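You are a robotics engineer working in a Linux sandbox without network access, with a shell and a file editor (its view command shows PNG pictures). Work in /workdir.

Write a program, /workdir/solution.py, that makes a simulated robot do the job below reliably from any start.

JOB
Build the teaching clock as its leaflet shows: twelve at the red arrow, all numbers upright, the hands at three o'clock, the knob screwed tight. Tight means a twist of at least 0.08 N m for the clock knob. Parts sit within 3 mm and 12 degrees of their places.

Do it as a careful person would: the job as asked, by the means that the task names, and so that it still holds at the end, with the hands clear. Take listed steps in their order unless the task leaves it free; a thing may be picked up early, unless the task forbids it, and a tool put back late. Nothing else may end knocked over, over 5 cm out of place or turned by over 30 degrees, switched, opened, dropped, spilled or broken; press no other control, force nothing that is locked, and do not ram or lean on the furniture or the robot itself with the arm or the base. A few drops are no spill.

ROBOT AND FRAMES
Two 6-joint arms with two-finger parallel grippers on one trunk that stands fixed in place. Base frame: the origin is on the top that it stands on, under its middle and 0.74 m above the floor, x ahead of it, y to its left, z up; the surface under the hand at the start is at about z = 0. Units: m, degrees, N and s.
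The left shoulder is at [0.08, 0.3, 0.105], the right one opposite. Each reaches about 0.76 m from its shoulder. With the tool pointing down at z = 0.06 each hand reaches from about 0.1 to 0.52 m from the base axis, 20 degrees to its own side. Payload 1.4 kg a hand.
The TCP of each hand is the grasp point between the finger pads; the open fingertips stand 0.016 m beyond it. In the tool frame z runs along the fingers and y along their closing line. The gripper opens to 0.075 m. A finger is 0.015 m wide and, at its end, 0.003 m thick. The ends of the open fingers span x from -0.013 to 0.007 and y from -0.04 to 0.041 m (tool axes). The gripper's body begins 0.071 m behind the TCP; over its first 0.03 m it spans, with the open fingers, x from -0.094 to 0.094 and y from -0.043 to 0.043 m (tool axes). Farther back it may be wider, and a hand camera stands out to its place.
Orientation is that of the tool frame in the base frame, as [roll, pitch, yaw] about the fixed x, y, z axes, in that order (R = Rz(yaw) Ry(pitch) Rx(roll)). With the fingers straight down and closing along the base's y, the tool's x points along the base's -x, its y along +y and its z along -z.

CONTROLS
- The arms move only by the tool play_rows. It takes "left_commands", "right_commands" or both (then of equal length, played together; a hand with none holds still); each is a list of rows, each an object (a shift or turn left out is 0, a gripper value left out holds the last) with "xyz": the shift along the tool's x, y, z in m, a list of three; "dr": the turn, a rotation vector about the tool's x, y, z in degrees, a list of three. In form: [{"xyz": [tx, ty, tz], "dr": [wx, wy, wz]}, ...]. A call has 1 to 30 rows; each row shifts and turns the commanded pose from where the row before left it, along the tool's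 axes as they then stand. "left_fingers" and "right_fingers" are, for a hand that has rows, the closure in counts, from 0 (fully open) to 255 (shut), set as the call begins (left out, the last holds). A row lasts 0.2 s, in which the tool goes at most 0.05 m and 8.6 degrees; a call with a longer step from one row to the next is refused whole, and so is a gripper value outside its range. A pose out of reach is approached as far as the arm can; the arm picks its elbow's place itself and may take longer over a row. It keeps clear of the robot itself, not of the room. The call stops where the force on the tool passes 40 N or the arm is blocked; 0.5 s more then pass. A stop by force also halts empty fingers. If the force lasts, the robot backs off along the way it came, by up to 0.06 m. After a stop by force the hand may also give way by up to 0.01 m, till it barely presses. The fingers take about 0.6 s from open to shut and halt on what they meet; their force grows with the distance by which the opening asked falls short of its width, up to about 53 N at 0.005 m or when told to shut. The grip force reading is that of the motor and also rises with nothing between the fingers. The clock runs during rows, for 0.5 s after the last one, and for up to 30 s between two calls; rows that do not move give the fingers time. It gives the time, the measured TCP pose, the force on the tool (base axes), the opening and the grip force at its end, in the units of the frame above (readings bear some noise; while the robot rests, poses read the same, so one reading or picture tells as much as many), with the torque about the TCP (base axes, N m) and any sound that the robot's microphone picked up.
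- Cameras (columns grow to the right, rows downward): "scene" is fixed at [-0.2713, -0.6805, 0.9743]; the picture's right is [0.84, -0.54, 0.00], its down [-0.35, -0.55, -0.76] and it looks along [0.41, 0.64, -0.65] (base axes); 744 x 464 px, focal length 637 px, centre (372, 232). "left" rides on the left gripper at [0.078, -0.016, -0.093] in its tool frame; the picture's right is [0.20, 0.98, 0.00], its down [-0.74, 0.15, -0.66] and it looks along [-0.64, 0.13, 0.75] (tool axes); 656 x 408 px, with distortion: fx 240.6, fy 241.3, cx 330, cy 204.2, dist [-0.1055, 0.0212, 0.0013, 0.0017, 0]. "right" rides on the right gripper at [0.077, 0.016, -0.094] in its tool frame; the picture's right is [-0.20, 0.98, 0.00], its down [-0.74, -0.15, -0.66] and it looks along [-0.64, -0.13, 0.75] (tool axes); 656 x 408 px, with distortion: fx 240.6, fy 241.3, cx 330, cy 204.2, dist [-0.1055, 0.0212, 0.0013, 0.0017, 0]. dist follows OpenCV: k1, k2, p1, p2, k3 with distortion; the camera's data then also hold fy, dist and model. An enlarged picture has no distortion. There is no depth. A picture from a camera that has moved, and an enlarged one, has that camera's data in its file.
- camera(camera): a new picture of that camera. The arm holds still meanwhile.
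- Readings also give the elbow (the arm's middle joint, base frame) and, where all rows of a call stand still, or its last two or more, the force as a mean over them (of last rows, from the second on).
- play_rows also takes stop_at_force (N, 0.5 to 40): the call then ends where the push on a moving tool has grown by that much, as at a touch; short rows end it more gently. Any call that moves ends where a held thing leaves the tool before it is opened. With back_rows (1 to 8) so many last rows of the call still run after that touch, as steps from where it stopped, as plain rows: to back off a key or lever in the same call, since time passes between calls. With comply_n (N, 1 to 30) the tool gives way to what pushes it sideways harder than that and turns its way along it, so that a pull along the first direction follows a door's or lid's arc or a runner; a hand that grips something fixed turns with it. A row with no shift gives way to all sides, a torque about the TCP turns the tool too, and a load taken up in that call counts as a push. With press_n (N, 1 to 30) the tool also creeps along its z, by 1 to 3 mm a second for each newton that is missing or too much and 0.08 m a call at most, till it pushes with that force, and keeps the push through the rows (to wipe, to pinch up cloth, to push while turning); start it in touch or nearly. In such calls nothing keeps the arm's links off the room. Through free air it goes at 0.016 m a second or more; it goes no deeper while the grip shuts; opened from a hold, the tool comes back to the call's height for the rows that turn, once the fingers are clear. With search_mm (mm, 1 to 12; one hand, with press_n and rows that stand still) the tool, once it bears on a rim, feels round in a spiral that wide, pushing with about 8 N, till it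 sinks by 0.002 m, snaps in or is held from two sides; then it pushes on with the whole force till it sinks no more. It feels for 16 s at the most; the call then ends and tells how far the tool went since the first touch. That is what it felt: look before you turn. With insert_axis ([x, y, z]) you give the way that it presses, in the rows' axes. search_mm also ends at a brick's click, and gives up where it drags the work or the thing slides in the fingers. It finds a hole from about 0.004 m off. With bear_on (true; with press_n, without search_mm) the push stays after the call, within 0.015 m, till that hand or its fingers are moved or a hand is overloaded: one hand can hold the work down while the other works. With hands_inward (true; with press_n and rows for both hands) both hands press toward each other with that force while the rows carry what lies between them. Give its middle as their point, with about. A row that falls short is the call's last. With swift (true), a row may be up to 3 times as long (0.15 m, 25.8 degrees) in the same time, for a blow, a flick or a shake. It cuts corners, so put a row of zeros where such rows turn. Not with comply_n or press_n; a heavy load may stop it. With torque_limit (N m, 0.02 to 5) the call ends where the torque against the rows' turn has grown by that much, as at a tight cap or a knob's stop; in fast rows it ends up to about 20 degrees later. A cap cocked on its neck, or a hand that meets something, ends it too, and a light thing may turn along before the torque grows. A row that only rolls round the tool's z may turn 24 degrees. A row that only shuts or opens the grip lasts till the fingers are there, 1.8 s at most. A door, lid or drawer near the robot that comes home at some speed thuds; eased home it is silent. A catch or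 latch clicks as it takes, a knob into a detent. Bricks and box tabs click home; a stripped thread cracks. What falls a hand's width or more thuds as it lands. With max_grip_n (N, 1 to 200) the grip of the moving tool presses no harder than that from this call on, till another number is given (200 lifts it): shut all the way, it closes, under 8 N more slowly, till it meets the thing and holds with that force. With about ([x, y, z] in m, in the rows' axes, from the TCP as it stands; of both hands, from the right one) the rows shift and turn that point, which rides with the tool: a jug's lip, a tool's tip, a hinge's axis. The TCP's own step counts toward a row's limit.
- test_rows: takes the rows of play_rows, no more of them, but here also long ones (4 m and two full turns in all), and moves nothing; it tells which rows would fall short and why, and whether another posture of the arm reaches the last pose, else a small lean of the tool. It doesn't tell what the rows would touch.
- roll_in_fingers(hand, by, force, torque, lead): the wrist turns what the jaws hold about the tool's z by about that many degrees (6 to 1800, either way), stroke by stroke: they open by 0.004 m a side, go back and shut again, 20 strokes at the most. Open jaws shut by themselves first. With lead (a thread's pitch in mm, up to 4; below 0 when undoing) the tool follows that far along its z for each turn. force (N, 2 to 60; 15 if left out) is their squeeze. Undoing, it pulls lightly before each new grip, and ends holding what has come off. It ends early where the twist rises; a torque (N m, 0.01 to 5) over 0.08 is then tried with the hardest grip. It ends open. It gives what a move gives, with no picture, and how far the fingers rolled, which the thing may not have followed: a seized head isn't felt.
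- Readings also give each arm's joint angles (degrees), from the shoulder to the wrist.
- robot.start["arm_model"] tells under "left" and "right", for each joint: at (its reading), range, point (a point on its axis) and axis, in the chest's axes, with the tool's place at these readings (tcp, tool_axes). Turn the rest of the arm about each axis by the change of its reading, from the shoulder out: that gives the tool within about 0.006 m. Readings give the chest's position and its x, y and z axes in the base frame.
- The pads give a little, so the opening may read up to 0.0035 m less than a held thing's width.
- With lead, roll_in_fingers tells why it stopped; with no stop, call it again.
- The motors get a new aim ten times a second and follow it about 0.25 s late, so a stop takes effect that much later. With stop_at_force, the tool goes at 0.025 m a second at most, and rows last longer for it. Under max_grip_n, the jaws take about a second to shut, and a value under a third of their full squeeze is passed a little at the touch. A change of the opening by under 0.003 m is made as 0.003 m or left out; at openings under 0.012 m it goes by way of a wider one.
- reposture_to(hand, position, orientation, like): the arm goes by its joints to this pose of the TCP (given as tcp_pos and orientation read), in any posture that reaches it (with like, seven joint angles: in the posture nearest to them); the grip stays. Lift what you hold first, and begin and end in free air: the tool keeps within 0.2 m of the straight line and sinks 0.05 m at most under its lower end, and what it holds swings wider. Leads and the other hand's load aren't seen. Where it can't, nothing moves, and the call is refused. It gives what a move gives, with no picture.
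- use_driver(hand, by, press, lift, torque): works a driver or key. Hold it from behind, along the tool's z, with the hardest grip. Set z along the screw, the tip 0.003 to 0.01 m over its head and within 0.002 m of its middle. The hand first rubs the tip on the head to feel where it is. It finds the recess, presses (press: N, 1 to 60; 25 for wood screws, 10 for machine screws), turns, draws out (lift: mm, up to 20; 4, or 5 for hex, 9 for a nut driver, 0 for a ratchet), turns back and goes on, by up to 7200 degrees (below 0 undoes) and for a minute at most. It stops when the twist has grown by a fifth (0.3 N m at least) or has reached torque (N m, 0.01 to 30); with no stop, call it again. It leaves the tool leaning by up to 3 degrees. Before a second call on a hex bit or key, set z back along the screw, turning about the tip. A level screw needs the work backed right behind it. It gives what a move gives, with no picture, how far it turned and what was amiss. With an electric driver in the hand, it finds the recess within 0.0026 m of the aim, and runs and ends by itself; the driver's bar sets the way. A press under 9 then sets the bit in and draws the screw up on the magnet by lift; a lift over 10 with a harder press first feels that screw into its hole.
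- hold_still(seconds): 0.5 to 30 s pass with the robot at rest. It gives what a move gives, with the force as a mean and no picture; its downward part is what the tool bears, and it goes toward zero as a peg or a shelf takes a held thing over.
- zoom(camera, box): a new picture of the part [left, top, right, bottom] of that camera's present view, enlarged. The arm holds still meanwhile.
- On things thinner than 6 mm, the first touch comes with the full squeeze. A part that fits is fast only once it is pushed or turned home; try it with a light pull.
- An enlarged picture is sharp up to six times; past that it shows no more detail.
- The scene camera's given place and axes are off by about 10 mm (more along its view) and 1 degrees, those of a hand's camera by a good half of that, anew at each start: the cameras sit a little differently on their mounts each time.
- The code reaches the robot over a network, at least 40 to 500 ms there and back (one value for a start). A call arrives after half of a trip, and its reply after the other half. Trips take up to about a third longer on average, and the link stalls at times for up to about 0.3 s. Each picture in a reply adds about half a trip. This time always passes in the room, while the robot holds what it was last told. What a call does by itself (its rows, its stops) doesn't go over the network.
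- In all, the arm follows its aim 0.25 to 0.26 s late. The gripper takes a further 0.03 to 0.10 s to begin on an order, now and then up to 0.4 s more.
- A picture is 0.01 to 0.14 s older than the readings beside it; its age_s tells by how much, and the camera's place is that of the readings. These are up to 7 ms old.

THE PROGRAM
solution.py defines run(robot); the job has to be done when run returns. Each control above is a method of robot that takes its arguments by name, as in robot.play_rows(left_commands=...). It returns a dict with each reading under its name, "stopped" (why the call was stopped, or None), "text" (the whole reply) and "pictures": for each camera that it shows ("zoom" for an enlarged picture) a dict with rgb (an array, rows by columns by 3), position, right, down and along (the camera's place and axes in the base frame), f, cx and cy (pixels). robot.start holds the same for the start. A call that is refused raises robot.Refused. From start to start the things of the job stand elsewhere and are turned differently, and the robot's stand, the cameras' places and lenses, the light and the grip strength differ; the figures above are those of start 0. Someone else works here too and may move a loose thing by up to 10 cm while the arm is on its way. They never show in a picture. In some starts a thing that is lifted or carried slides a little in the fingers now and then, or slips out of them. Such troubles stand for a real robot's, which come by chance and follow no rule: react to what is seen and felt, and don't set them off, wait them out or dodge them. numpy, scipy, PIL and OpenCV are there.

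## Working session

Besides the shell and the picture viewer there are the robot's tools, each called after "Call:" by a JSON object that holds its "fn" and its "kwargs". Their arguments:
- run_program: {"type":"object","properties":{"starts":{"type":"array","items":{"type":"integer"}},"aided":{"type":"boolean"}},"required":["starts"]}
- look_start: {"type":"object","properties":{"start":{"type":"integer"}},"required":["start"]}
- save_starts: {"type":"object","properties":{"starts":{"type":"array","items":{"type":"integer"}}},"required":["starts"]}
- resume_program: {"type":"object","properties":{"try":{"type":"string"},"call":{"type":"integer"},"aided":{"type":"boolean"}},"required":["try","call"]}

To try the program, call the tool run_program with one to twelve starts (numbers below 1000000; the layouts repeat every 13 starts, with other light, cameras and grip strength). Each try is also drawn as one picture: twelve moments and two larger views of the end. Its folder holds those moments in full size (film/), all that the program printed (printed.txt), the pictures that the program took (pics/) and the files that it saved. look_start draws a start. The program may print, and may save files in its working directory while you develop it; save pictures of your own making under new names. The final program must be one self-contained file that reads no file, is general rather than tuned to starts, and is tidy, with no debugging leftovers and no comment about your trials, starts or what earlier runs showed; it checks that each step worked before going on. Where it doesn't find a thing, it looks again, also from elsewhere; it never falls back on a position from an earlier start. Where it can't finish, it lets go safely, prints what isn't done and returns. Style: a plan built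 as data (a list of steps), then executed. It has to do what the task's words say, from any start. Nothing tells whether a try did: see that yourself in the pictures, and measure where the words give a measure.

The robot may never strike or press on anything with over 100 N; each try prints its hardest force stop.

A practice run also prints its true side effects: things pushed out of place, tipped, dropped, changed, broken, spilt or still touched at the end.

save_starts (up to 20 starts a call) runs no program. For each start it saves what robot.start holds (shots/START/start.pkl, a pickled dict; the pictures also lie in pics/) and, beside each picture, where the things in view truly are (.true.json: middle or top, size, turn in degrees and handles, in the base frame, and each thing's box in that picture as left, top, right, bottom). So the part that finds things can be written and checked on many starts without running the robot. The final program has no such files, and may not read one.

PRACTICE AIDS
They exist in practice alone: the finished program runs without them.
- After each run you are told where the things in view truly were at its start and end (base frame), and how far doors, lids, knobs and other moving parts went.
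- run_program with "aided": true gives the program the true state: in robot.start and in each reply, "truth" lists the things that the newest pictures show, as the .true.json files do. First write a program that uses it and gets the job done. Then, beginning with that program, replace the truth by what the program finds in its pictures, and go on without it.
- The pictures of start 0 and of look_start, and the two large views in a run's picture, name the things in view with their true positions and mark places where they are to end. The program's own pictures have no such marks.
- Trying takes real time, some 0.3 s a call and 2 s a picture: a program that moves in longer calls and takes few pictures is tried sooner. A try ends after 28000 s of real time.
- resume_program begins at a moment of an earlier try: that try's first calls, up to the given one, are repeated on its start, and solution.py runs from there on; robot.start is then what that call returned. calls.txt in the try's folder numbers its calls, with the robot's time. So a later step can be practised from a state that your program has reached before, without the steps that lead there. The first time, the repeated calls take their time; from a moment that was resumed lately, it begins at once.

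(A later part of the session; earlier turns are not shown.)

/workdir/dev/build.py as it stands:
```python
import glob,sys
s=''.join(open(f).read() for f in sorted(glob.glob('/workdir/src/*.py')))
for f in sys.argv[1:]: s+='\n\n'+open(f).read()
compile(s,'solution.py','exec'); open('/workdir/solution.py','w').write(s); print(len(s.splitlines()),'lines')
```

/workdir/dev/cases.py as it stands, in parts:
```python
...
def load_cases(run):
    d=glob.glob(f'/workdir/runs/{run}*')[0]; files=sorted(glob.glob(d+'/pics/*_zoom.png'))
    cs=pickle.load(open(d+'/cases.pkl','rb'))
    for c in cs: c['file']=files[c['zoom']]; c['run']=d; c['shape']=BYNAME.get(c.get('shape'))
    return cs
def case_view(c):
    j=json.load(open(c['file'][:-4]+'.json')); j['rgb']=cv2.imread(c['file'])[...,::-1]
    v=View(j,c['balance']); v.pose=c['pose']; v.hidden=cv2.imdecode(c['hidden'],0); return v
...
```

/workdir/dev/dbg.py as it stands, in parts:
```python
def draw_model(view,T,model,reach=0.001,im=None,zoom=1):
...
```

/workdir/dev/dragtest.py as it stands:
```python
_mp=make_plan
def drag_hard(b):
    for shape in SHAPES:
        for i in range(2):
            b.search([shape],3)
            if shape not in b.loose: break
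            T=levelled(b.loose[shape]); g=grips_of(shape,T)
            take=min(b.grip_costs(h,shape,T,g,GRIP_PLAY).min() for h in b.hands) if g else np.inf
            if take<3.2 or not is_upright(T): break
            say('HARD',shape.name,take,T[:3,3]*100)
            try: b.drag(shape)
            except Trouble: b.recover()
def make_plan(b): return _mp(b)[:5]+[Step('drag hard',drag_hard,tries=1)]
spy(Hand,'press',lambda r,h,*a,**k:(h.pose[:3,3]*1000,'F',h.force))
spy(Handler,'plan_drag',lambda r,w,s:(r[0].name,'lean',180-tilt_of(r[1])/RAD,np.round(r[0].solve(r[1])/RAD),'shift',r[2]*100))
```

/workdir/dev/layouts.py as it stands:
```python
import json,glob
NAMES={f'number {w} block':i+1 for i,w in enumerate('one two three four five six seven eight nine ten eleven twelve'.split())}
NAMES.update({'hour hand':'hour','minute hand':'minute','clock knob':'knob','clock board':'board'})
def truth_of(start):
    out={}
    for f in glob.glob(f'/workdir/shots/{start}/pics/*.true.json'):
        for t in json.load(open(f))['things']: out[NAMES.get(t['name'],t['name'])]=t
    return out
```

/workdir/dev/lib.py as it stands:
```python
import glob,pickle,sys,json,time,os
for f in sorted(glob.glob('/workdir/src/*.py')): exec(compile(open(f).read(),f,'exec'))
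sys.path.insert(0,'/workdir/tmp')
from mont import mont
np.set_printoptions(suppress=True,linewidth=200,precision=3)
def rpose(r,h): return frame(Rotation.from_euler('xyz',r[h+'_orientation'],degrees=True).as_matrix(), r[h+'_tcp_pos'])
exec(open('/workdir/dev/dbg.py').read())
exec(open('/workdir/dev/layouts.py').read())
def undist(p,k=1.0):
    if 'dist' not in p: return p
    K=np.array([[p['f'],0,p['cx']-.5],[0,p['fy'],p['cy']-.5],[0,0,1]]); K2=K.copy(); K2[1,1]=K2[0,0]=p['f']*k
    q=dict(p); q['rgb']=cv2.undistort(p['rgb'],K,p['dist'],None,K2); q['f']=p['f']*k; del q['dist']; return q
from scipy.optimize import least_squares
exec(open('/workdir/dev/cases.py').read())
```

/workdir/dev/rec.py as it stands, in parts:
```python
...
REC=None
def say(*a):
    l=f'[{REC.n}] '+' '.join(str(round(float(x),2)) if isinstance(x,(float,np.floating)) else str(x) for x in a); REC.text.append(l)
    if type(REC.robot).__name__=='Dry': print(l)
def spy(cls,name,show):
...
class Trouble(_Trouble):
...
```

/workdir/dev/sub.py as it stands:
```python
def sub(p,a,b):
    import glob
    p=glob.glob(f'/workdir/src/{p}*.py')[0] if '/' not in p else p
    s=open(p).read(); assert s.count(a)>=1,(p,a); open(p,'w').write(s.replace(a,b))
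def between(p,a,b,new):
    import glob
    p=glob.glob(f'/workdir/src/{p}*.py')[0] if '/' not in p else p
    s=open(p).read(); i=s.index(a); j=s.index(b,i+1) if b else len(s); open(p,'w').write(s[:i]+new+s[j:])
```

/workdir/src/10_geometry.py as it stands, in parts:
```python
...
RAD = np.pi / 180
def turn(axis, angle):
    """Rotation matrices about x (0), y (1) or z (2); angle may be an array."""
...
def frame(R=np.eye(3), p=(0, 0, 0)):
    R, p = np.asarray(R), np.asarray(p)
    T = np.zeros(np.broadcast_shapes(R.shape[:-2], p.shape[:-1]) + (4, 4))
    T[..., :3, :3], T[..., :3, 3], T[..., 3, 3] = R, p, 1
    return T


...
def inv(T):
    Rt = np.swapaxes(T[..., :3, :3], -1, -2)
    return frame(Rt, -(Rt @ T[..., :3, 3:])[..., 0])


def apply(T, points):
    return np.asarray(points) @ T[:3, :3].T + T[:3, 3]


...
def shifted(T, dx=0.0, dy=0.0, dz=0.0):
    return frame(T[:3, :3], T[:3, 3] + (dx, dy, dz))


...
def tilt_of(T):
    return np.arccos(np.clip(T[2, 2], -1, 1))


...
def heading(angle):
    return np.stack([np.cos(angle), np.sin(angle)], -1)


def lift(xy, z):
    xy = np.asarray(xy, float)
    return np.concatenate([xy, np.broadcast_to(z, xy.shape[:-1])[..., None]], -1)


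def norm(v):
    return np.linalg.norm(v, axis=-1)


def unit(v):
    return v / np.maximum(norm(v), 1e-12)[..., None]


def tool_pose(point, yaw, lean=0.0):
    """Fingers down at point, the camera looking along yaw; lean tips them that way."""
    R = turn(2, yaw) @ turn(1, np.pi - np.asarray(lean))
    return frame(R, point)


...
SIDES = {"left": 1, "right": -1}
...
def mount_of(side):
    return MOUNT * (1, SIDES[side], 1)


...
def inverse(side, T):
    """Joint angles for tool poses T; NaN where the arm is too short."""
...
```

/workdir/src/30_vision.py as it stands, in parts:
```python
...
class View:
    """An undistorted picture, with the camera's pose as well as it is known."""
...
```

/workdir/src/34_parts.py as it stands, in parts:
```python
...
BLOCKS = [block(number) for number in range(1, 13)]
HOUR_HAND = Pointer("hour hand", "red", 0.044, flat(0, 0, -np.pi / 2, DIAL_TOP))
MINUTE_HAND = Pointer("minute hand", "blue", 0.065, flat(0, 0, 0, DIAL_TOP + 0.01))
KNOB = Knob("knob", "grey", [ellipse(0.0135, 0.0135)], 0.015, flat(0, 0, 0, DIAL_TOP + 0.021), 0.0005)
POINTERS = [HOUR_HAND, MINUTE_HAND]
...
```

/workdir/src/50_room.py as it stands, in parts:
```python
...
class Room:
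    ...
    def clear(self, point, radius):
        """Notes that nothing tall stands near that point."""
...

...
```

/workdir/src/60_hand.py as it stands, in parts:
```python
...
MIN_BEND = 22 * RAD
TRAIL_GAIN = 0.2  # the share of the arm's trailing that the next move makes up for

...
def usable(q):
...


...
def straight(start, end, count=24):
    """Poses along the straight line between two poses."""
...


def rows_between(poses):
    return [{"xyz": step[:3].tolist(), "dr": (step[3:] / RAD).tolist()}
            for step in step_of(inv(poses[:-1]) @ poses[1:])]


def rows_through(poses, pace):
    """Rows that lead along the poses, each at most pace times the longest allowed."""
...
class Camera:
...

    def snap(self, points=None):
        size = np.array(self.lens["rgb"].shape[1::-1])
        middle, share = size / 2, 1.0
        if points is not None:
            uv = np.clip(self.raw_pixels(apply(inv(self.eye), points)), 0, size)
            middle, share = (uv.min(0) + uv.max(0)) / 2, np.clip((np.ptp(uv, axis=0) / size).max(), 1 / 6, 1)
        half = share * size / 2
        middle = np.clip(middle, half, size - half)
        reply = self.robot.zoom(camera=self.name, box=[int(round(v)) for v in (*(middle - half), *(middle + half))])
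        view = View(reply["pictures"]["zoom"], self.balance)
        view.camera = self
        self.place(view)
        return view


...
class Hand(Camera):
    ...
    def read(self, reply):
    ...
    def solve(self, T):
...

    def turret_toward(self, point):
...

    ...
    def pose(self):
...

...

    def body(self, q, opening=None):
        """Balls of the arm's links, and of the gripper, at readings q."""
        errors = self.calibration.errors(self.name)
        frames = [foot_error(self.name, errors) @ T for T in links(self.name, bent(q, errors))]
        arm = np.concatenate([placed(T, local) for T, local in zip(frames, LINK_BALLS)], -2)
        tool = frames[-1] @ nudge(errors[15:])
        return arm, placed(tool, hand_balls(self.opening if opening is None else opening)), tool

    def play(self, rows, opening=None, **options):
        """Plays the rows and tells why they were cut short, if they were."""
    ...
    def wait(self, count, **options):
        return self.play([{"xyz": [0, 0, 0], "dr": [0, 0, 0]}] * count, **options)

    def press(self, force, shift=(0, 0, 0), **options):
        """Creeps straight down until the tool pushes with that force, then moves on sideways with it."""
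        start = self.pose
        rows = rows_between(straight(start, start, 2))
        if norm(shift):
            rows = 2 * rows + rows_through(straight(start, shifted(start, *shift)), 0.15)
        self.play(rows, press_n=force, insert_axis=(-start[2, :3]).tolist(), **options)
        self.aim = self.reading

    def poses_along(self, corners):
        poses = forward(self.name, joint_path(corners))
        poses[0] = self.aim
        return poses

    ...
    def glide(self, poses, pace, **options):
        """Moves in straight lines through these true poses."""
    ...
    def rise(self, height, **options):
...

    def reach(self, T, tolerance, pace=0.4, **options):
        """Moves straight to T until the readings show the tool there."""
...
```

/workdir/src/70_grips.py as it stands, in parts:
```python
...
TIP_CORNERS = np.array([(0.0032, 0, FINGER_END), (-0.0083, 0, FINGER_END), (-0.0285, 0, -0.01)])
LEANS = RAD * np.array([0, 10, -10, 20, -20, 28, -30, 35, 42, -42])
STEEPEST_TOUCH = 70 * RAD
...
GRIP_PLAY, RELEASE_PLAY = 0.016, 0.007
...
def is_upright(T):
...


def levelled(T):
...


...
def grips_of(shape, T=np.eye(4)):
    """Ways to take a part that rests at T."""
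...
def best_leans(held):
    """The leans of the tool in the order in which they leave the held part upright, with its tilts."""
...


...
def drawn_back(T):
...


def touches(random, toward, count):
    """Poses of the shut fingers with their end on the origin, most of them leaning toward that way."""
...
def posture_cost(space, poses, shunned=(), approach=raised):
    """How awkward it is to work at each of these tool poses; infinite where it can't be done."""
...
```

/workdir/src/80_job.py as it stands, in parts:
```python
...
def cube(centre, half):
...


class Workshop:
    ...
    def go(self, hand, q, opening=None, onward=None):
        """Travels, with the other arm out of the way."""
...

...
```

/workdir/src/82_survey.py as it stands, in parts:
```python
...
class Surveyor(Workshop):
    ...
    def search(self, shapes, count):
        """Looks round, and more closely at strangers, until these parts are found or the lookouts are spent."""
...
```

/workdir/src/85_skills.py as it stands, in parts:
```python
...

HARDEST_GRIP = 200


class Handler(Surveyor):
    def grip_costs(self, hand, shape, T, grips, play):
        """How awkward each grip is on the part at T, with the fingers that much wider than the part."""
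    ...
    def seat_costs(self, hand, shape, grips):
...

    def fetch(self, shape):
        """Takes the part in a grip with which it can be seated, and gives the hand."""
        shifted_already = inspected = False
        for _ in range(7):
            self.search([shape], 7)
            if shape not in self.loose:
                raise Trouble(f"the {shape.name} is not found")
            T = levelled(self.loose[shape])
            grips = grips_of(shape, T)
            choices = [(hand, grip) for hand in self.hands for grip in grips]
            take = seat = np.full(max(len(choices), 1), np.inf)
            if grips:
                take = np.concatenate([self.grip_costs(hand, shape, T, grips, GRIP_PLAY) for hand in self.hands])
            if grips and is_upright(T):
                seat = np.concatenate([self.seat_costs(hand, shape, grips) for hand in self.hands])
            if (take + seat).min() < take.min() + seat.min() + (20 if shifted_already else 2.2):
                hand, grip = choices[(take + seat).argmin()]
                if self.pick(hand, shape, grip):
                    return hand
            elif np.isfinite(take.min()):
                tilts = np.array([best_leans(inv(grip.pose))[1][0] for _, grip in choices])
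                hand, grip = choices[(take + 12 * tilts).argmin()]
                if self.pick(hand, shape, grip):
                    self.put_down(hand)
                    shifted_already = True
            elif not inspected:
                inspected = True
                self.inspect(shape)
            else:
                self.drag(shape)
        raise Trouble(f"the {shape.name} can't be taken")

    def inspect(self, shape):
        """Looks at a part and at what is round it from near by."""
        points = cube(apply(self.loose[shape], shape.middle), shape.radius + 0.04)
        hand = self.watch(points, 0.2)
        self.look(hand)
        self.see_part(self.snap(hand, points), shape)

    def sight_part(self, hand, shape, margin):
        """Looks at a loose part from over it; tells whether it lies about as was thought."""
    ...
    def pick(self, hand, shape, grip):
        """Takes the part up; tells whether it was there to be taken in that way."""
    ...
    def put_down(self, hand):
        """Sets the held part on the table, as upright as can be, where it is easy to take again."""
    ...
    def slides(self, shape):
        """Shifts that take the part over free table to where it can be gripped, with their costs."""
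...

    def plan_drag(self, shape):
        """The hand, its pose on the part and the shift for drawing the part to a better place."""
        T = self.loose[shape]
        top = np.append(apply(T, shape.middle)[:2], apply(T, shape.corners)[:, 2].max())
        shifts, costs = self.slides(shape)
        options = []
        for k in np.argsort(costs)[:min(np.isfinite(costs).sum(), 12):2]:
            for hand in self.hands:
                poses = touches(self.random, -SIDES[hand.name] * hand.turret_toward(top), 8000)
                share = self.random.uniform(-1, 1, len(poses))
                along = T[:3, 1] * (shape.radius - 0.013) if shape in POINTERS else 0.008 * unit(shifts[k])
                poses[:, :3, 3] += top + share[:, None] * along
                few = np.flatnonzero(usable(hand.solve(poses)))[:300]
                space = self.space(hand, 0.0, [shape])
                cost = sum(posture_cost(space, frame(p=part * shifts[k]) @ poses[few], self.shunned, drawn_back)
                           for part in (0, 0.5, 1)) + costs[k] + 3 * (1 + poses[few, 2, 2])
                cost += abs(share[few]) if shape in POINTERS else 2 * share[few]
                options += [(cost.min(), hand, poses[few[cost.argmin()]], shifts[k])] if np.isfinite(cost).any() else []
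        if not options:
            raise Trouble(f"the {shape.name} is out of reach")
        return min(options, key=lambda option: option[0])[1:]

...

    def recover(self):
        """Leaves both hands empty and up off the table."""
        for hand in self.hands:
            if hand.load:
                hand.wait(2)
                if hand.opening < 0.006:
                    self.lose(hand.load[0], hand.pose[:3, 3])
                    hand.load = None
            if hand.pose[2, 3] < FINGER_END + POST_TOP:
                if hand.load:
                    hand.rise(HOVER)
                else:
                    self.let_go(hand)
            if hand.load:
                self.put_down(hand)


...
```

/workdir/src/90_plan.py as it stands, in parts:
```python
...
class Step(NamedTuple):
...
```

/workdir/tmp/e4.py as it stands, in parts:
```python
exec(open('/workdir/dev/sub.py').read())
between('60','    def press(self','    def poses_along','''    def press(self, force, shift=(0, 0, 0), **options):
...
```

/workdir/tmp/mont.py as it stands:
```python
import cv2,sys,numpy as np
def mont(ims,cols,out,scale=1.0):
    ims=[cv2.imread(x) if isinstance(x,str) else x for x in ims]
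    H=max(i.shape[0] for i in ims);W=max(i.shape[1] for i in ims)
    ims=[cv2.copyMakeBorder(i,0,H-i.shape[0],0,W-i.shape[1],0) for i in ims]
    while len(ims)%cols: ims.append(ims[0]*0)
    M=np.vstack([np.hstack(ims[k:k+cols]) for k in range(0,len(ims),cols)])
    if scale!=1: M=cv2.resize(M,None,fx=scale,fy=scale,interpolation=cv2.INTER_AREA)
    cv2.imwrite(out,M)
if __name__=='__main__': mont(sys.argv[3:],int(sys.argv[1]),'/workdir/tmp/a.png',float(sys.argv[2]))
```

View /workdir/runs/020_start22/film.png

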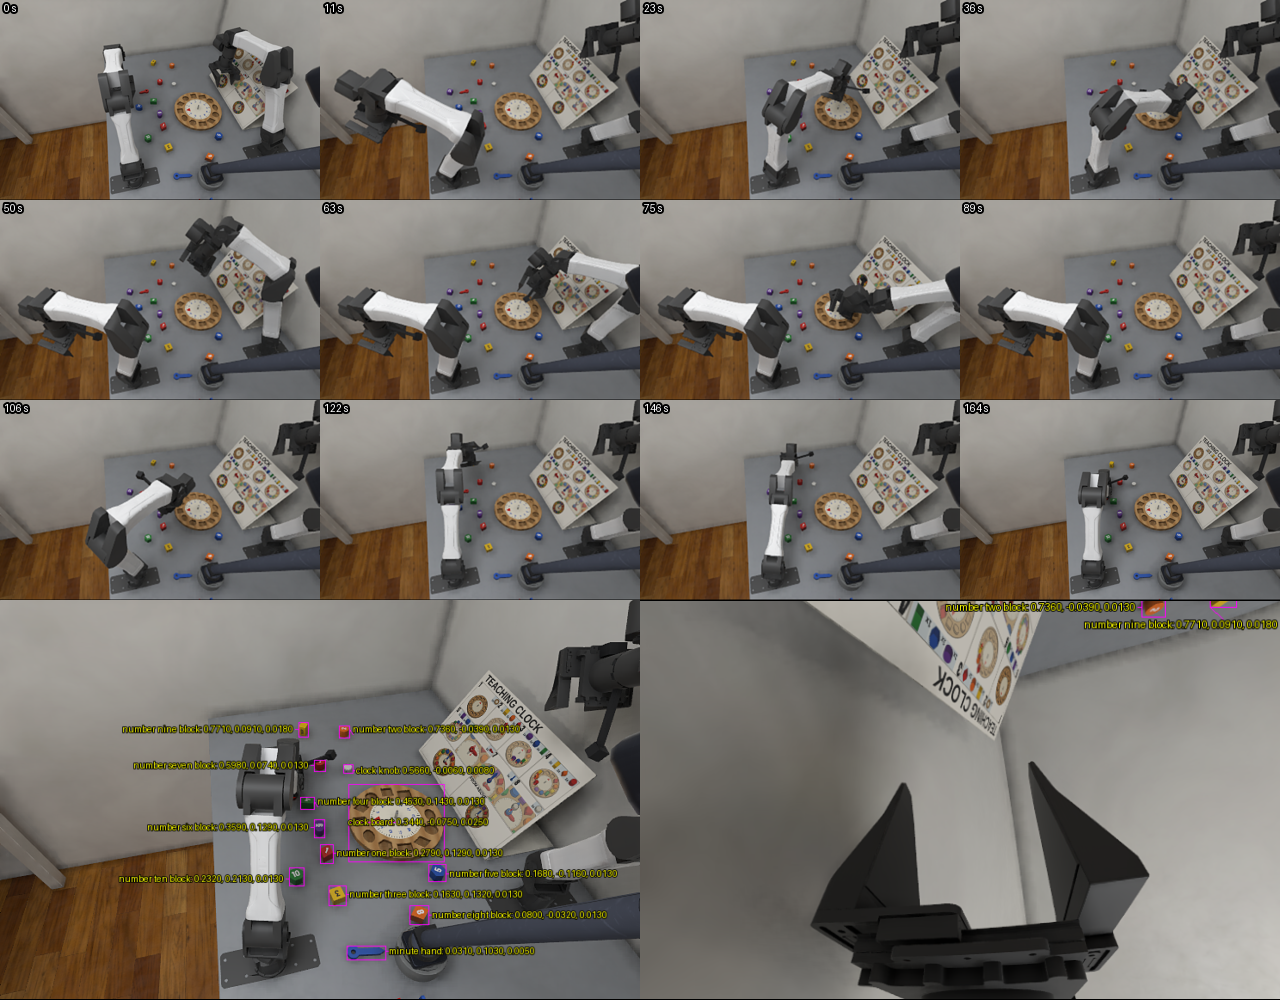

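```bash
cd /workdir; cat > dev/frict.py <<'E'
_mp=make_plan
def trial(b,shape,back,force,lean=0):
    T=b.loose[shape]; mid=apply(T,shape.middle)
    hand=min(b.hands,key=lambda h:abs(norm((mid-mount_of(h.name))[:2])-0.35))
    az=np.arctan2(*(mid-mount_of(hand.name))[1::-1]); d=lift(-heading(az),0)
    def goal(z):
        m=apply(b.loose[shape],shape.middle); P=tool_pose(np.zeros(3),az,lean*RAD)@frame(turn(2,np.pi/2))
        return shifted(P,*(m+(0,0,shape.height/2+z)-back*d-apply(P,(-0.0025,0,0.016))))
    hand.wait(3,opening=0.0)
    b.go(hand,hand.solve(goal(0.03))); b.sight_part(hand,shape,0.03); hand.reach(goal(0.006),0.002,pace=0.2); b.sight_part(hand,shape,0.03); hand.reach(goal(0.002),0.002,pace=0.2)
    t0=dict(REC.truth[shape]); p0=hand.pose; say('TRIAL',shape.name,back,force)
    for k in range(5):
        aim=hand.aim; s=hand.pose
        rows=rows_between(straight(s,s,5)) if k==0 else rows_through(straight(s,shifted(s,*(d*0.012))),0.08)
        hand.play(rows,press_n=force,insert_axis=(-s[2,:3]).tolist())
        b.snap(hand,cube(apply(hand.pose,(0,0,0.02)),0.05)); t=REC.truth[shape]
        say('  tip',(hand.pose-p0)[:3,3]@d*1000,'dz',(hand.pose-p0)[2,3]*1000,'part',(np.array(t['centre'])-t0['centre'])@d*1000,'tilt',t['tilt'],'F',hand.force)
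    hand.rise(0.04); hand.aim=hand.reading; hand.rise(0.02); b.sight_part(hand,shape,0.08)
def trials(b):
    for a in ((BLOCKS[2],0.0,2),(BLOCKS[11],0.009,2),(MINUTE_HAND,0,2),(KNOB,0.004,2),(BLOCKS[3],0.007,1),(BLOCKS[4],0.011,4),(HOUR_HAND,0,4,45)):
        try: trial(b,*a)
        except (Trouble,KeyError) as e: b.recover()
def make_plan(b): return _mp(b)[:5]+[Step('trials',trials,tries=1)]
E
python dev/build.py dev/rec.py dev/frict.py
```

```text
2845 lines
```

Call:
{"fn": "run_program", "kwargs": {"starts": [1], "aided": true}}

```text
start 1: the program ran to its end; ended at 288 s after 199 calls; force stops 0; side effects: none; picture: runs/021_start1/film.png
truly, at the start (base frame, m): clock board middle [0.373, 0.177, 0.025], turned -92.0 degrees; number one block middle [0.072, -0.101, 0.013], turned -115.0 degrees; number two block middle [0.103, 0.185, 0.013], turned 179.0 degrees; number three block middle [0.43, -0.168, 0.013], turned -129.0 degrees; number four block middle [0.193, 0.573, 0.013], turned 125.0 degrees; number five block middle [0.167, -0.028, 0.013], turned -91.0 degrees; number six block middle [0.351, -0.006, 0.013], turned -11.0 degrees; number seven block middle [0.362, 0.621, 0.013], turned -97.0 degrees; number eight block middle [0.127, 0.063, 0.013], turned 167.0 degrees; number nine block middle [0.378, 0.384, 0.013], turned -2.0 degrees; number ten block middle [0.433, -0.018, 0.013], turned 142.0 degrees; number eleven block middle [0.203, 0.425, 0.013], turned -78.0 degrees; number twelve block middle [0.173, 0.489, 0.013], turned 24.0 degrees; hour hand middle [0.135, 0.418, 0.005], turned -153.0 degrees; minute hand middle [0.27, -0.136, 0.005], turned -64.0 degrees; clock knob middle [0.325, 0.497, 0.008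], turned 32.0 degrees
truly, at the end (base frame, m): clock board middle [0.436, 0.219, 0.025], turned -91.0 degrees; number one block middle [0.072, -0.101, 0.013], turned -115.0 degrees; number two block middle [0.103, 0.185, 0.013], turned 179.0 degrees; number three block middle [0.395, -0.179, 0.013], turned -128.0 degrees; number four block middle [0.179, 0.546, 0.013], turned 127.0 degrees; number five block middle [0.157, 0.002, 0.013], turned -93.0 degrees; number six block middle [0.351, -0.006, 0.013], turned -11.0 degrees; number seven block middle [0.362, 0.621, 0.013], turned -97.0 degrees; number eight block middle [0.127, 0.063, 0.013], turned 167.0 degrees; number nine block middle [0.378, 0.384, 0.013], turned -2.0 degrees; number ten block middle [0.433, -0.018, 0.013], turned 142.0 degrees; number eleven block middle [0.203, 0.425, 0.013], turned -78.0 degrees; number twelve block middle [0.156, 0.464, 0.013], turned 25.0 degrees; hour hand middle [0.135, 0.418, 0.005], turned -153.0 degrees; minute hand middle [0.243, -0.155, 0.005], turned -65.0 degrees; clock knob middle [0.295, 0.478, 0.008], turned 33.0 degrees
199 calls 103 pics 25 cpu; ['199:the left arm does not get there: no free way']
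```

```bash
cd /workdir; sed -n '/STEP trials/,$p' runs/021_start1/trace.txt | grep -v "follow\|recognise" | cut -c1-200
```

```text
[79] STEP trials clock 135.6 cpu 16.26
[83] note block 3 err [ 2.8  4.  -3.7] yaw 1 tilt 0 0
[84] glide right miss [-0.4  1.   1.7] [ 0.3 -0.1  0. ] F [ 0.5 -0.2  2.1]
[85] note block 3 err [ 3.2  3.6 -3.3] yaw 1 tilt 1 0
[86] glide right miss [-0.4  0.9  1. ] [ 0.3 -0.1 -0.1] F [-0.3  0.   0.5]
[86] TRIAL block 3 0.0 2
[88]   tip -0.84 dz -1.28 part 0.0 tilt 0 F [-3.6 -1.1  2.9]
[90]   tip 2.51 dz -1.51 part 1.88 tilt 0 F [4.1 1.6 3.9]
[92]   tip 13.75 dz -1.24 part 12.3 tilt 0 F [3.7 0.7 4. ]
[94]   tip 25.07 dz -1.54 part 23.07 tilt 0 F [5.2 1.4 4.6]
[96]   tip 37.6 dz -1.31 part 35.71 tilt 0 F [6.2 1.5 3.8]
[97] glide right miss [-5.7 -0.5 -4.1] [-0.6  1.3  0.2] F [-3.6 -1.6 -1.8]
[98] glide right miss [ 0.3 -0.2 -0.1] [ 0.  -0.1 -0.1] F [-4.4 -1.2 -2.7]
[99] note block 3 err [ 3.2  3.9 -3.7] yaw 1 tilt 1 0
[103] note block 12 err [-0.1  5.8 -0.9] yaw 0 tilt 0 0
[103] note block 4 err [ 0.4  7.  -0.1] yaw 0 tilt 0 0
[104] glide left miss [ 0.7 -0.1  0.4] [-0. -0.  0.] F [-1.1 -0.3  1.8]
[105] note block 12 err [-0.4  6.  -0.3] yaw 1 tilt 1 0
[106] glide left miss [ 0.1  0.1 -0.1] [-0.  -0.   0.1] F [ 1.  -0.5  1.7]
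[106] TRIAL block 12 0.01 2
[108]   tip 0.16 dz -0.52 part 0.0 tilt 0 F [1.6 0.5 5.9]
[110]   tip 8.12 dz -0.55 part 5.47 tilt 0 F [1.4 3.  1.4]
[112]   tip 18.27 dz -0.54 part 13.17 tilt 0 F [1.2 2.8 2.8]
[114]   tip 29.3 dz -0.81 part 21.23 tilt 0 F [2.1 4.4 5.1]
[116]   tip 40.26 dz -0.79 part 30.16 tilt 0 F [1.9 3.6 5.9]
[117] glide left miss [-0.9 -2.3 -2.8] [-0.8  0.4 -0. ] F [-0.7 -0.4 -2.8]
[118] glide left miss [-0.9  0.   0.7] [-0.1 -0.1  0.2] F [ 0.8 -0.5 -1.3]
[119] note block 12 err [-0.5  6.2  0.3] yaw 0 tilt 0 0
[123] note minute hand err [ 1.4  4.  -0.7] yaw 1 tilt 0 0
[124] glide right miss [0.9 0.5 1.1] [ 0.1 -0.1  0.2] F [-0.9  1.1  1.2]
[125] note minute hand err [ 2.6  3.3 -1.1] yaw 1 tilt 0 0
[126] glide right miss [0.2 0.6 0.7] [ 0.1 -0.2  0.1] F [-1.2  1.6  2. ]
[126] TRIAL minute hand 0 2
[128]   tip -0.36 dz -2.64 part 0.0 tilt 0 F [0.8 1.  6.7]
[130]   tip 5.05 dz -2.6 part 3.59 tilt 0 F [0.8 1.4 4.1]
[132]   tip 15.14 dz -2.83 part 10.78 tilt 0 F [3.4 3.7 4.3]
[134]   tip 25.2 dz -2.86 part 18.59 tilt 0 F [4.1 2.3 4.6]
[136]   tip 39.23 dz -2.53 part 31.55 tilt 0 F [2.3 2.4 3. ]
[137] glide right miss [-4.4 -1.8 -4.4] [-0.8  0.8  0.3] F [-1.6 -2.3 -2. ]
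[138] glide right miss [ 0.4 -0.3 -0.4] [-0.1  0.  -0. ] F [-0.1  0.9 -1.3]
[139] note minute hand err [ 2.1  3.7 -0.1] yaw 1 tilt 0 0
[143] note knob err [0.1 7.7 1.5] yaw -15 tilt 0 0
[144] glide left miss [-0.5 -0.6  0.6] [-0.  -0.2  0.3] F [-0.1 -0.1  0.8]
[145] note knob err [-0.9  8.9  1.9] yaw -17 tilt 0 0
[146] glide left miss [ 0.3 -0.4  0.3] [-0.1 -0.  -0.1] F [-0.3 -1.8  1.1]
[146] TRIAL knob 0.0 2
[148]   tip 0.48 dz -3.76 part 0.0 tilt 0 F [4.5 2.  1.8]
[150]   tip 4.73 dz -4.04 part 1.6 tilt 0 F [3.2 2.6 4. ]
[152]   tip 16.43 dz -4.09 part 12.61 tilt 0 F [3.1 1.9 3.9]
[154]   tip 28.23 dz -4.22 part 22.61 tilt 0 F [2.9 2.3 3.6]
[156]   tip 41.12 dz -4.11 part 34.61 tilt 0 F [1.8 1.9 6.4]
[157] glide left miss [-2.6 -2.5 -5.8] [-0.8  0.8  0.3] F [-1.7 -1.  -2.2]
[158] glide left miss [-0.4  0.2  0.2] [-0.1 -0.1 -0. ] F [-0.1  0.1 -1.7]
[159] note knob err [0.1 6.3 0.1] yaw -29 tilt 0 0
[162] note block 4 err [-1.2  7.1  0.6] yaw 1 tilt 1 0
[163] glide left miss [ 0.2 -0.1  1.2] [-0.   0.1  0.2] F [ 0.8 -0.1  1.5]
[164] note block 4 err [-1.2  7.3  0.1] yaw 1 tilt 1 0
[165] glide left miss [ 0.1 -0.3  1.6] [0.  0.1 0.2] F [-0.2  0.2  1.6]
[165] TRIAL block 4 0.01 1
[167]   tip -0.36 dz -1.86 part 0.0 tilt 0 F [2.2 1.2 2.4]
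[169]   tip 6.33 dz -2.04 part 2.67 tilt 0 F [-1.1 -0.7  1.1]
[171]   tip 14.94 dz -2.28 part 8.47 tilt 0 F [1.5 4.2 3.8]
[173]   tip 26.54 dz -2.42 part 19.22 tilt 0 F [1.5 3.  3.5]
[175]   tip 40.48 dz -2.37 part 30.4 tilt 0 F [1.2 3.2 2.4]
[176] glide left miss [-1.7 -2.8 -2.1] [-1.   0.3  0.1] F [1.7 3.8 0.7]
[177] glide left miss [ 0.1 -0.2 -0.7] [ 0.1 -0.2  0.1] F [-0.1  0.9 -1.6]
[178] note block 4 err [-2.5  6.8  2.4] yaw 0 tilt 1 0
[181] note block 5 err [ 2.   2.  -0.9] yaw 0 tilt 0 0
[182] glide left miss [ 1.1 -1.   1.1] [-0.3  0.   0.2] F [0.  1.2 1.1]
[183] note block 5 err [ 1.7  2.  -0.6] yaw -1 tilt 0 0
[184] glide left miss [0.5 0.3 1. ] [-0.3 -0.1  0.1] F [0.  0.3 1.7]
[184] TRIAL block 5 0.01 4
[186]   tip 0.07 dz -0.99 part 0.0 tilt 0 F [-0.5  3.   3.9]
[188]   tip 2.27 dz -1.22 part 0.0 tilt 0 F [ 1.  -3.2  5.5]
[190]   tip 10.1 dz -1.14 part 7.27 tilt 0 F [ 2.  -4.2  4.5]
[192]   tip 21.54 dz -1.33 part 17.7 tilt 0 F [ 1.6 -3.8  3.6]
[194]   tip 31.87 dz -1.66 part 27.51 tilt 0 F [ 1.9 -3.5  5.2]
[195] glide left miss [-2.5  6.9 -5.9] [1.7 0.9 0.2] F [ 0.   1.8 -2.4]
[196] glide left miss [ 0.3 -0.8  0.2] [ 0.   0.  -0.1] F [-0.2  0.2 -1.4]
[197] note block 5 err [3.2 1.9 1.6] yaw 1 tilt 1 0
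[199] TEXT left hand would fall short: row 25, 26, 27, 28, 29, 30 (row 25: the arm would meet the robot's body; short by 0.008 m and 3.0 degrees; no clear posture reaches the last pose from here; it d
[199] TROUBLE the left arm does not get there: no free way
```

```bash
cd /workdir; cat dev/cases.py dev/dbg.py; cat > tmp/v1.py <<'E'
exec(open('/workdir/dev/lib.py').read())
ims=[]
for run,ns in (('020_start22',(66,68,75,77,81,83)),('020_start4',(73,88,101,103,110,114))):
  for c in load_cases(run):
    if c['kind']=='part' and c['n'] in ns:
        v=case_view(c); T=inv(v.pose)@c['T']; im=draw_model(v,T,c['shape'].model,zoom=1); ims.append(cv2.resize(im,(430,268)))
mont(ims,3,'tmp/a.png')
E
python tmp/v1.py
```

```text
BYNAME={s.name:s for s in SHAPES}
def load_cases(run):
    d=glob.glob(f'/workdir/runs/{run}*')[0]; files=sorted(glob.glob(d+'/pics/*_zoom.png'))
    cs=pickle.load(open(d+'/cases.pkl','rb'))
    for c in cs: c['file']=files[c['zoom']]; c['run']=d; c['shape']=BYNAME.get(c.get('shape'))
    return cs
def case_view(c):
    j=json.load(open(c['file'][:-4]+'.json')); j['rgb']=cv2.imread(c['file'])[...,::-1]
    v=View(j,c['balance']); v.pose=c['pose']; v.hidden=cv2.imdecode(c['hidden'],0); return v
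MM=np.array([1000,1000,1000,1/RAD,1/RAD,1/RAD])
def crop(im,v,T,shape,size=320,pad=1.5):
    uv=v.pixels(apply(T,shape.middle)); r=int(pad*shape.radius*v.f/apply(T,shape.middle)[2]); k=im.shape[1]/v.size[0]
    return cv2.resize(cv2.getRectSubPix(im,(int(2*r*k),int(2*r*k)),tuple(map(float,uv*k))),(size,size),interpolation=cv2.INTER_AREA)
def draw_model(view,T,model,reach=0.001,im=None,zoom=1):
    if im is None:
        im=np.clip(view.rgb[...,::-1],0,255).astype(np.uint8).copy(); im[view.hidden>0]=im[view.hidden>0]//2+np.uint8([60,0,60])
        if zoom!=1: im=cv2.resize(im,None,fx=zoom,fy=zoom,interpolation=cv2.INTER_CUBIC)
    for e in model(inv(T)[:3,3],reach):
        if not len(e.points): continue
        f=find_edges(view,T,e,reach)
        if not f: continue
        uv=view.pixels(apply(T,f['points'])); miss=f['at']-(uv*f['across']).sum(1)
        for p,g,m,a,s,nz in zip(uv,f['good'],miss,f['across'],f['scale'],f['noise']):
            p=(p+a*e.bulge*s+0.5)*zoom-0.5
            cv2.circle(im,(int(round(p[0]*16)),int(round(p[1]*16))),16,(0,255,0) if g and abs(m)<3*nz else ((0,255,255) if g else (0,0,255)),-1,cv2.LINE_AA,4)
    return im
```

View /workdir/tmp/a.png

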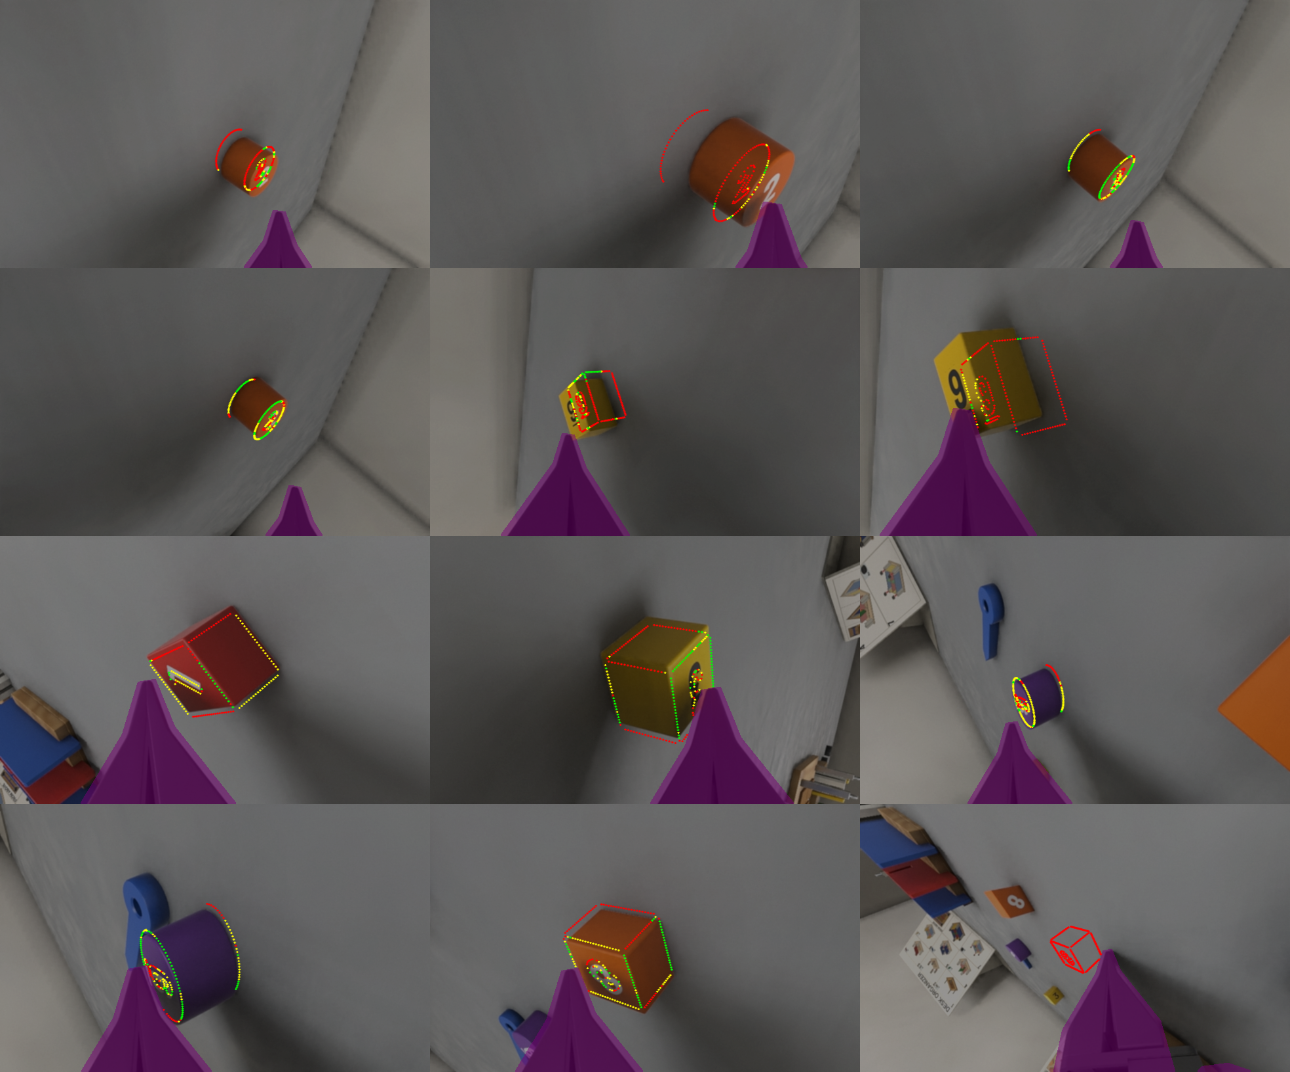

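```bash
cd /workdir; cat > tmp/v2.py <<'E'
exec(open('/workdir/dev/lib.py').read())
st,log=pickle.load(open('runs/020_start22/log.pkl','rb'))
mount=inv(rpose(st,'left'))@View(st['pictures']['left']).given
for i in list(range(64,70))+list(range(73,88)):
    n,k,d=log[i]
    if 'left_tcp_pos' in d:
        T=rpose(d,'left'); print(i+1,n,d['clock'],T[:3,3]*1000,np.round(inverse('left',T)/RAD,1),np.delete(d['left_joint angles'],2),d['left_ft_force'],d['left_wrist_torque'])
    elif n=='zoom':
        p=dict(d['pictures']['zoom']); p['rgb']=np.zeros(p['rgb'],np.uint8); T=View(p).given@inv(mount); print(i+1,'   zoom',T[:3,3]*1000,np.round(inverse('left',T)/RAD,1))
E
python tmp/v2.py
```

```text
65 play_rows 109.3 [695.5 -21.9  73.3] [ 29.3  61.6  49.8   8.1  85.5 -84.4] [ 29.3  61.6  49.8   8.1  85.5 -84.4] [-11.4, 6.2, 0.0] [-0.01, -0.05, 0.04]
66    zoom [695.368 -22.306  74.011] [ 29.3  61.5  49.9   8.1  85.4 -84.4]
67 play_rows 112.1 [720.  -39.9  70.3] [ 29.6  75.5  25.   16.7  85.6 -84. ] [ 29.6  75.7  24.5  16.9  85.6 -83.9] [-7.9, 4.6, 3.6] [-0.03, -0.06, -0.04]
68    zoom [716.581 -38.491  58.625] [ 29.6  75.7  25.6  17.8  85.5 -83.9]
69 play_rows 115.2 [696.6 -24.1  83.6] [ 29.4  62.2  46.   11.6  85.5 -83.9] [ 29.4  62.2  46.   11.6  85.5 -84. ] [7.4, -5.2, 0.0] [0.06, -0.02, 0.01]
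70 play_rows 121.5 [647.7  67.6 189.6] [11.9 41.9 60.8 22.7 66.7 98.7] [12.  41.9 60.8 22.8 66.7 98.7] [6.2, -1.3, 0.0] [0.01, -0.1, 0.0]
74 play_rows 134.1 [704. -19.  73.] [ 25.3  61.8  51.5   2.5  70.9 -79.1] [ 25.3  61.9  51.6   2.4  70.9 -79.1] [-10.7, 5.6, 0.0] [-0.1, -0.06, 0.0]
75    zoom [703.848 -18.727  71.863] [ 25.2  61.9  51.6   2.5  70.7 -79.1]
76 play_rows 136.4 [685.7   0.8  93.7] [ 24.3  53.1  62.8   0.7  70.2 -79.6] [ 24.2  53.2  62.6   0.8  70.2 -79.6] [9.3, -3.9, -1.0] [-0.03, 0.0, 0.08]
77    zoom [685.259   1.054  93.158] [ 24.2  53.   62.9   0.8  70.1 -79.6]
78 play_rows 139.0 [685.7   0.9  93.3] [ 24.3  53.1  62.7   0.8  70.2 -79.6] [ 24.2  53.2  62.6   0.8  70.2 -79.6] [4.8, -2.4, -0.8] [0.0, 0.03, 0.06]
79 play_rows 146.1 [752.8  77.2 106.7] [ 18.5  61.7  47.2   7.1 107.3  99.3] [ 18.4  61.6  47.4   6.9 107.3  99.3] [-0.9, 1.2, 2.7] [-0.01, 0.08, 0.01]
80 play_rows 147.1 [752.7  76.9  67. ] [ 18.4  65.3  46.6   7.3 107.1  99.4] [ 18.4  65.2  46.6   7.3 107.1  99.4] [-2.1, 0.4, -0.7] [0.1, -0.04, 0.02]
81    zoom [751.758  76.896  65.95 ] [ 18.5  65.1  47.1   7.1 107.2  99.3]
82 play_rows 149.4 [779.   81.2  67.2] [ 17.4  76.3  26.6  13.7 106.5  98.8] [ 17.4  76.4  26.4  13.8 106.5  98.7] [-8.9, 2.3, 1.5] [0.01, -0.07, 0.0]
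83    zoom [775.381  82.151  57.166] [ 17.4  76.1  27.7  14.7 106.6  98.7]
84 play_rows 151.3 [776.8  82.3  50.3] [ 17.3   nan   nan   nan 106.5  98.7] [ 17.3  82.7  14.7  22.5 106.6  98.7] [0.7, -0.8, -4.6] [0.03, 0.12, 0.0]
85 play_rows 158.1 [654.9 129.7  22.5] [ 16.3  47.  103.6 -40.3 105.8  99.9] [ 16.3  47.  103.6 -40.3 105.8  99.9] [1.7, -1.4, 6.9] [0.08, 0.57, 0.04]
86 play_rows 159.9 [628.3 139.   23.2] [ 16.1  43.2 112.3 -45.7 105.5  99.7] [ 16.   43.2 112.3 -45.7 105.4  99.7] [6.7, -3.3, 5.3] [0.14, 0.62, 0.09]
87 play_rows 161.4 [592.1 142.4  19.7] [ 17.   35.8 119.6 -39.3 106.3  99.5] [ 17.   35.9 119.6 -39.4 106.3  99.5] [6.0, -1.8, -2.7] [-0.1, -0.12, 0.01]
88    zoom [591.275 142.065  18.892] [ 17.1  35.8 119.8 -39.4 106.4  99.6]
```

```bash
cd /workdir; cat > tmp/e5.py <<'E'
exec(open('/workdir/dev/sub.py').read())
between('60','    def press(self','    def poses_along','''    def press(self, force, shift=None, **options):
        """Creeps down until the tool pushes with that force, moves on by shift with it, and eases off."""
        start, attitude = self.pose, self.aim[:3, :3]
        give = start[2, :3] * GIVE * (force + 1)
        rows, axis = still_rows(2), start[2, :3]
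        if shift is not None:
            rows, axis = still_rows(6) + rows_through(straight(start, shifted(start, *shift)), 0.08), unit(give)
        if not self.play(rows, press_n=force, insert_axis=(-axis).tolist(), **options):
            if not self.play(rows_between(straight(start, start @ frame(p=axis * (axis @ give)), 2))):
                self.aim = frame(attitude, self.reading[:3, 3])

''')
sub('60','''        return self.play([{"xyz": [0, 0, 0], "dr": [0, 0, 0]}] * count, **options)''','''        return self.play(still_rows(count), **options)''')
sub('60','''def rows_between(poses):''','''def still_rows(count):
    return [{"xyz": [0, 0, 0], "dr": [0, 0, 0]}] * count


def rows_between(poses):''')
sub('60','''TRAIL_GAIN =''','''GIVE = np.array([0.005, 0.005, 0.001])  # how far a newton moves the fingers, along the tool's axes
TRAIL_GAIN =''')
sub('60','''    def body(self, q''','''    def snap(self, points=None):
        """Takes the picture again as long as the arm has not come to rest."""
        for _ in range(4):
            before = self.pose
            view = super().snap(points)
            if norm((self.pose - before)[:3, 3]) < 0.002:
                break
        return view

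    def body(self, q''')
sub('70',"35, 42, -42])","35, 42, -42, 47, 51])")
between('85','    def fetch(self','    def inspect(self','''    def fetch(self, shape):
        """Takes the part in a grip with which it can be seated, and gives the hand."""
        relayed = inspected = False
        for _ in range(12):
            self.search([shape], 7)
            if shape not in self.loose:
                raise Trouble(f"the {shape.name} is not found")
            T = levelled(self.loose[shape])
            grips = grips_of(shape, T)
            choices = [(hand, grip) for hand in self.hands for grip in grips]
            take = seat = np.full(max(len(choices), 1), np.inf)
            if grips:
                take = np.concatenate([self.grip_costs(hand, shape, T, grips, GRIP_PLAY) for hand in self.hands])
            if grips and is_upright(T):
                seat = np.concatenate([self.seat_costs(hand, shape, grips) for hand in self.hands])
            if take.min() + len(self.shunned) > AWKWARD:
                if not inspected:
                    inspected = True
                    self.inspect(shape)
                    continue
                if self.drag(shape):
                    continue
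            if np.isinf(take.min()):
                raise Trouble(f"the {shape.name} is out of reach")
            if (take + seat).min() < take.min() + seat.min() + (20 if relayed else RELAY_COST):
                hand, grip = choices[(take + seat).argmin()]
                if self.pick(hand, shape, grip):
                    return hand
            else:
                tilts = np.array([best_leans(inv(grip.pose))[1][0] for _, grip in choices])
                hand, grip = choices[(take + 12 * tilts).argmin()]
                if self.pick(hand, shape, grip):
                    self.put_down(hand)
                    relayed = True
        raise Trouble(f"the {shape.name} can't be taken")

''')
sub('85',"HARDEST_GRIP = 200\n","HARDEST_GRIP = 200\nRELAY_COST, AWKWARD = 2.2, 8.0\nLONGEST_DRAG = 0.04\n")
between('85','    def plan_drag(self','    def recover','''    def drags(self, shape):
        """Ways to draw the part toward a better place: cost, hand, its pose on the part, and shift."""
        T = self.loose[shape]
        top = np.append(apply(T, shape.middle)[:2], apply(T, shape.corners)[:, 2].max())
        shifts, costs = self.slides(shape)
        for k in np.argsort(costs)[:min(np.isfinite(costs).sum(), 12):2]:
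            shift = LONGEST_DRAG * unit(shifts[k])
            along = T[:3, 1] * (shape.radius - 0.013) if shape in POINTERS else 0.2 * shift
            for hand in self.hands:
                poses = touches(self.random, -SIDES[hand.name] * hand.turret_toward(top), 8000)
                share = self.random.uniform(-1, 1, len(poses))
                poses[:, :3, 3] += top + share[:, None] * along
                few = np.flatnonzero(usable(hand.solve(poses)))[:300]
                space = self.space(hand, 0.0, [shape])
                cost = sum(posture_cost(space, ends, self.shunned, drawn_back) for ends in (poses[few], frame(p=shift) @ poses[few]))
                cost += 3 * (1 + poses[few, 2, 2]) + (abs(share[few]) if shape in POINTERS else 2 * share[few])
                if np.isfinite(cost).any():
                    yield costs[k] + cost.min(), hand, poses[few[cost.argmin()]], shift

    def drag(self, shape):
        """Draws the part a little way over the table under the shut fingers; tells whether it could be tried."""
        options = list(self.drags(shape))
        if not options:
            return False
        _, hand, touch, shift = min(options, key=lambda option: option[0])
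        middle = apply(self.loose[shape], shape.middle)
        hand.wait(3, opening=0.0)
        self.go(hand, hand.solve(drawn_back(touch)), onward=hand.solve(touch))
        self.shunned.append((hand.name, hand.solve(touch)))
        for height, margin in ((0.008, 0.035), (0.003, 0.015)):
            self.sight_part(hand, shape, margin)
            moved = apply(self.loose[shape], shape.middle) - middle if shape in self.loose else np.inf
            if np.max(np.abs(moved)) > 0.02:
                break
            hand.glide([shifted(touch, *moved + (0, 0, height))], 0.08)
        else:
            hand.press(2, shift)
            self.loose[shape] = shifted(self.loose[shape], *0.7 * shift)
            self.shunned.clear()
        hand.glide([shifted(hand.pose, dz=0.012), drawn_back(hand.pose)], 0.2)
        if shape in self.loose:
            self.sight_part(hand, shape, 0.05)
        return True

''')
E
python tmp/e5.py
python - <<'E'
s=open('/workdir/dev/dragtest.py').read()
s=s.replace("range(2)","range(5)").replace("if take<3.2 or not is_upright(T): break","if take<3.2 or not is_upright(T): break").replace("try: b.drag(shape)\n","try:\n                if not b.drag(shape): say('NO DRAG'); break\n")
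s=s[:s.index("spy(Handler,'plan_drag'")]
s+='''before(Hand,'press',lambda h,*a,**k:say('PRESS',a,'lean',180-tilt_of(h.pose)/RAD,np.round(h.q/RAD),h.pose[:3,3]*1000))
spy(Handler,'drag',lambda r,w,s:(s.name,r,REC.truth[s]['centre'],REC.truth[s]['tilt']))
'''
open('/workdir/dev/dragtest.py','w').write(s)
E
python dev/build.py dev/rec.py dev/dragtest.py;  for l in "0 3 6 " "4 22 7"; do OMP_NUM_THREADS=1 python tmp/feas.py $l & done; wait
```

```text
2861 lines
0 board [30. 13.] -93 block 1(47,-21) relay 0.0+0.8/inf; block 7(14,26) relay 5.7+0.8/inf; block 11:?; hour hand:?
4 board [42.  8.] -24 block 1(63,-26) relay 2.7+1.1/8.3; block 2(18,-26) relay 0.9+1.2/inf; block 3(64,16) relay 4.5+1.6/inf; block 6(70,4) NOGRIP inf+0.8/inf; block 8(66,-8) relay 4.7+0.8/inf; block 10(33,-17) relay 0.0+0.8/inf; minute hand(78,5) NOGRIP inf+2.2/inf
3 board [35. 15.] -71 block 1(35,-17) relay 0.0+0.8/4.9; block 10(44,-11) relay 0.0+0.8/4.0; hour hand(10,41) NOGRIP inf+1.9/inf
22 board [34. -8.] -5 block 2(74,-4) NOGRIP inf+0.8/inf; block 4(45,14) relay 0.0+0.8/inf; block 6(36,13) relay 0.0+0.8/inf; block 7(60,7) relay 2.6+0.8/8.6; block 9(79,8) NOGRIP inf+0.8/inf; hour hand(55,17) relay 0.5+1.9/inf; minute hand(4,13) NOGRIP inf+2.2/inf; knob(57,-1) relay 2.8+0.0/5.4
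6 board [35. 38.] -85 block 1(16,26) relay 3.9+0.8/inf; block 10(15,36) relay 2.6+0.8/inf
7 board [31. 16.] -136 block 5(-5,8) relay 2.6+0.8/inf; block 6(13,22) relay 3.7+0.8/inf; block 7(16,28) hard 3.3+0.8/5.6; block 12:?; minute hand(8,-3) relay 2.1+2.2/6.9
```

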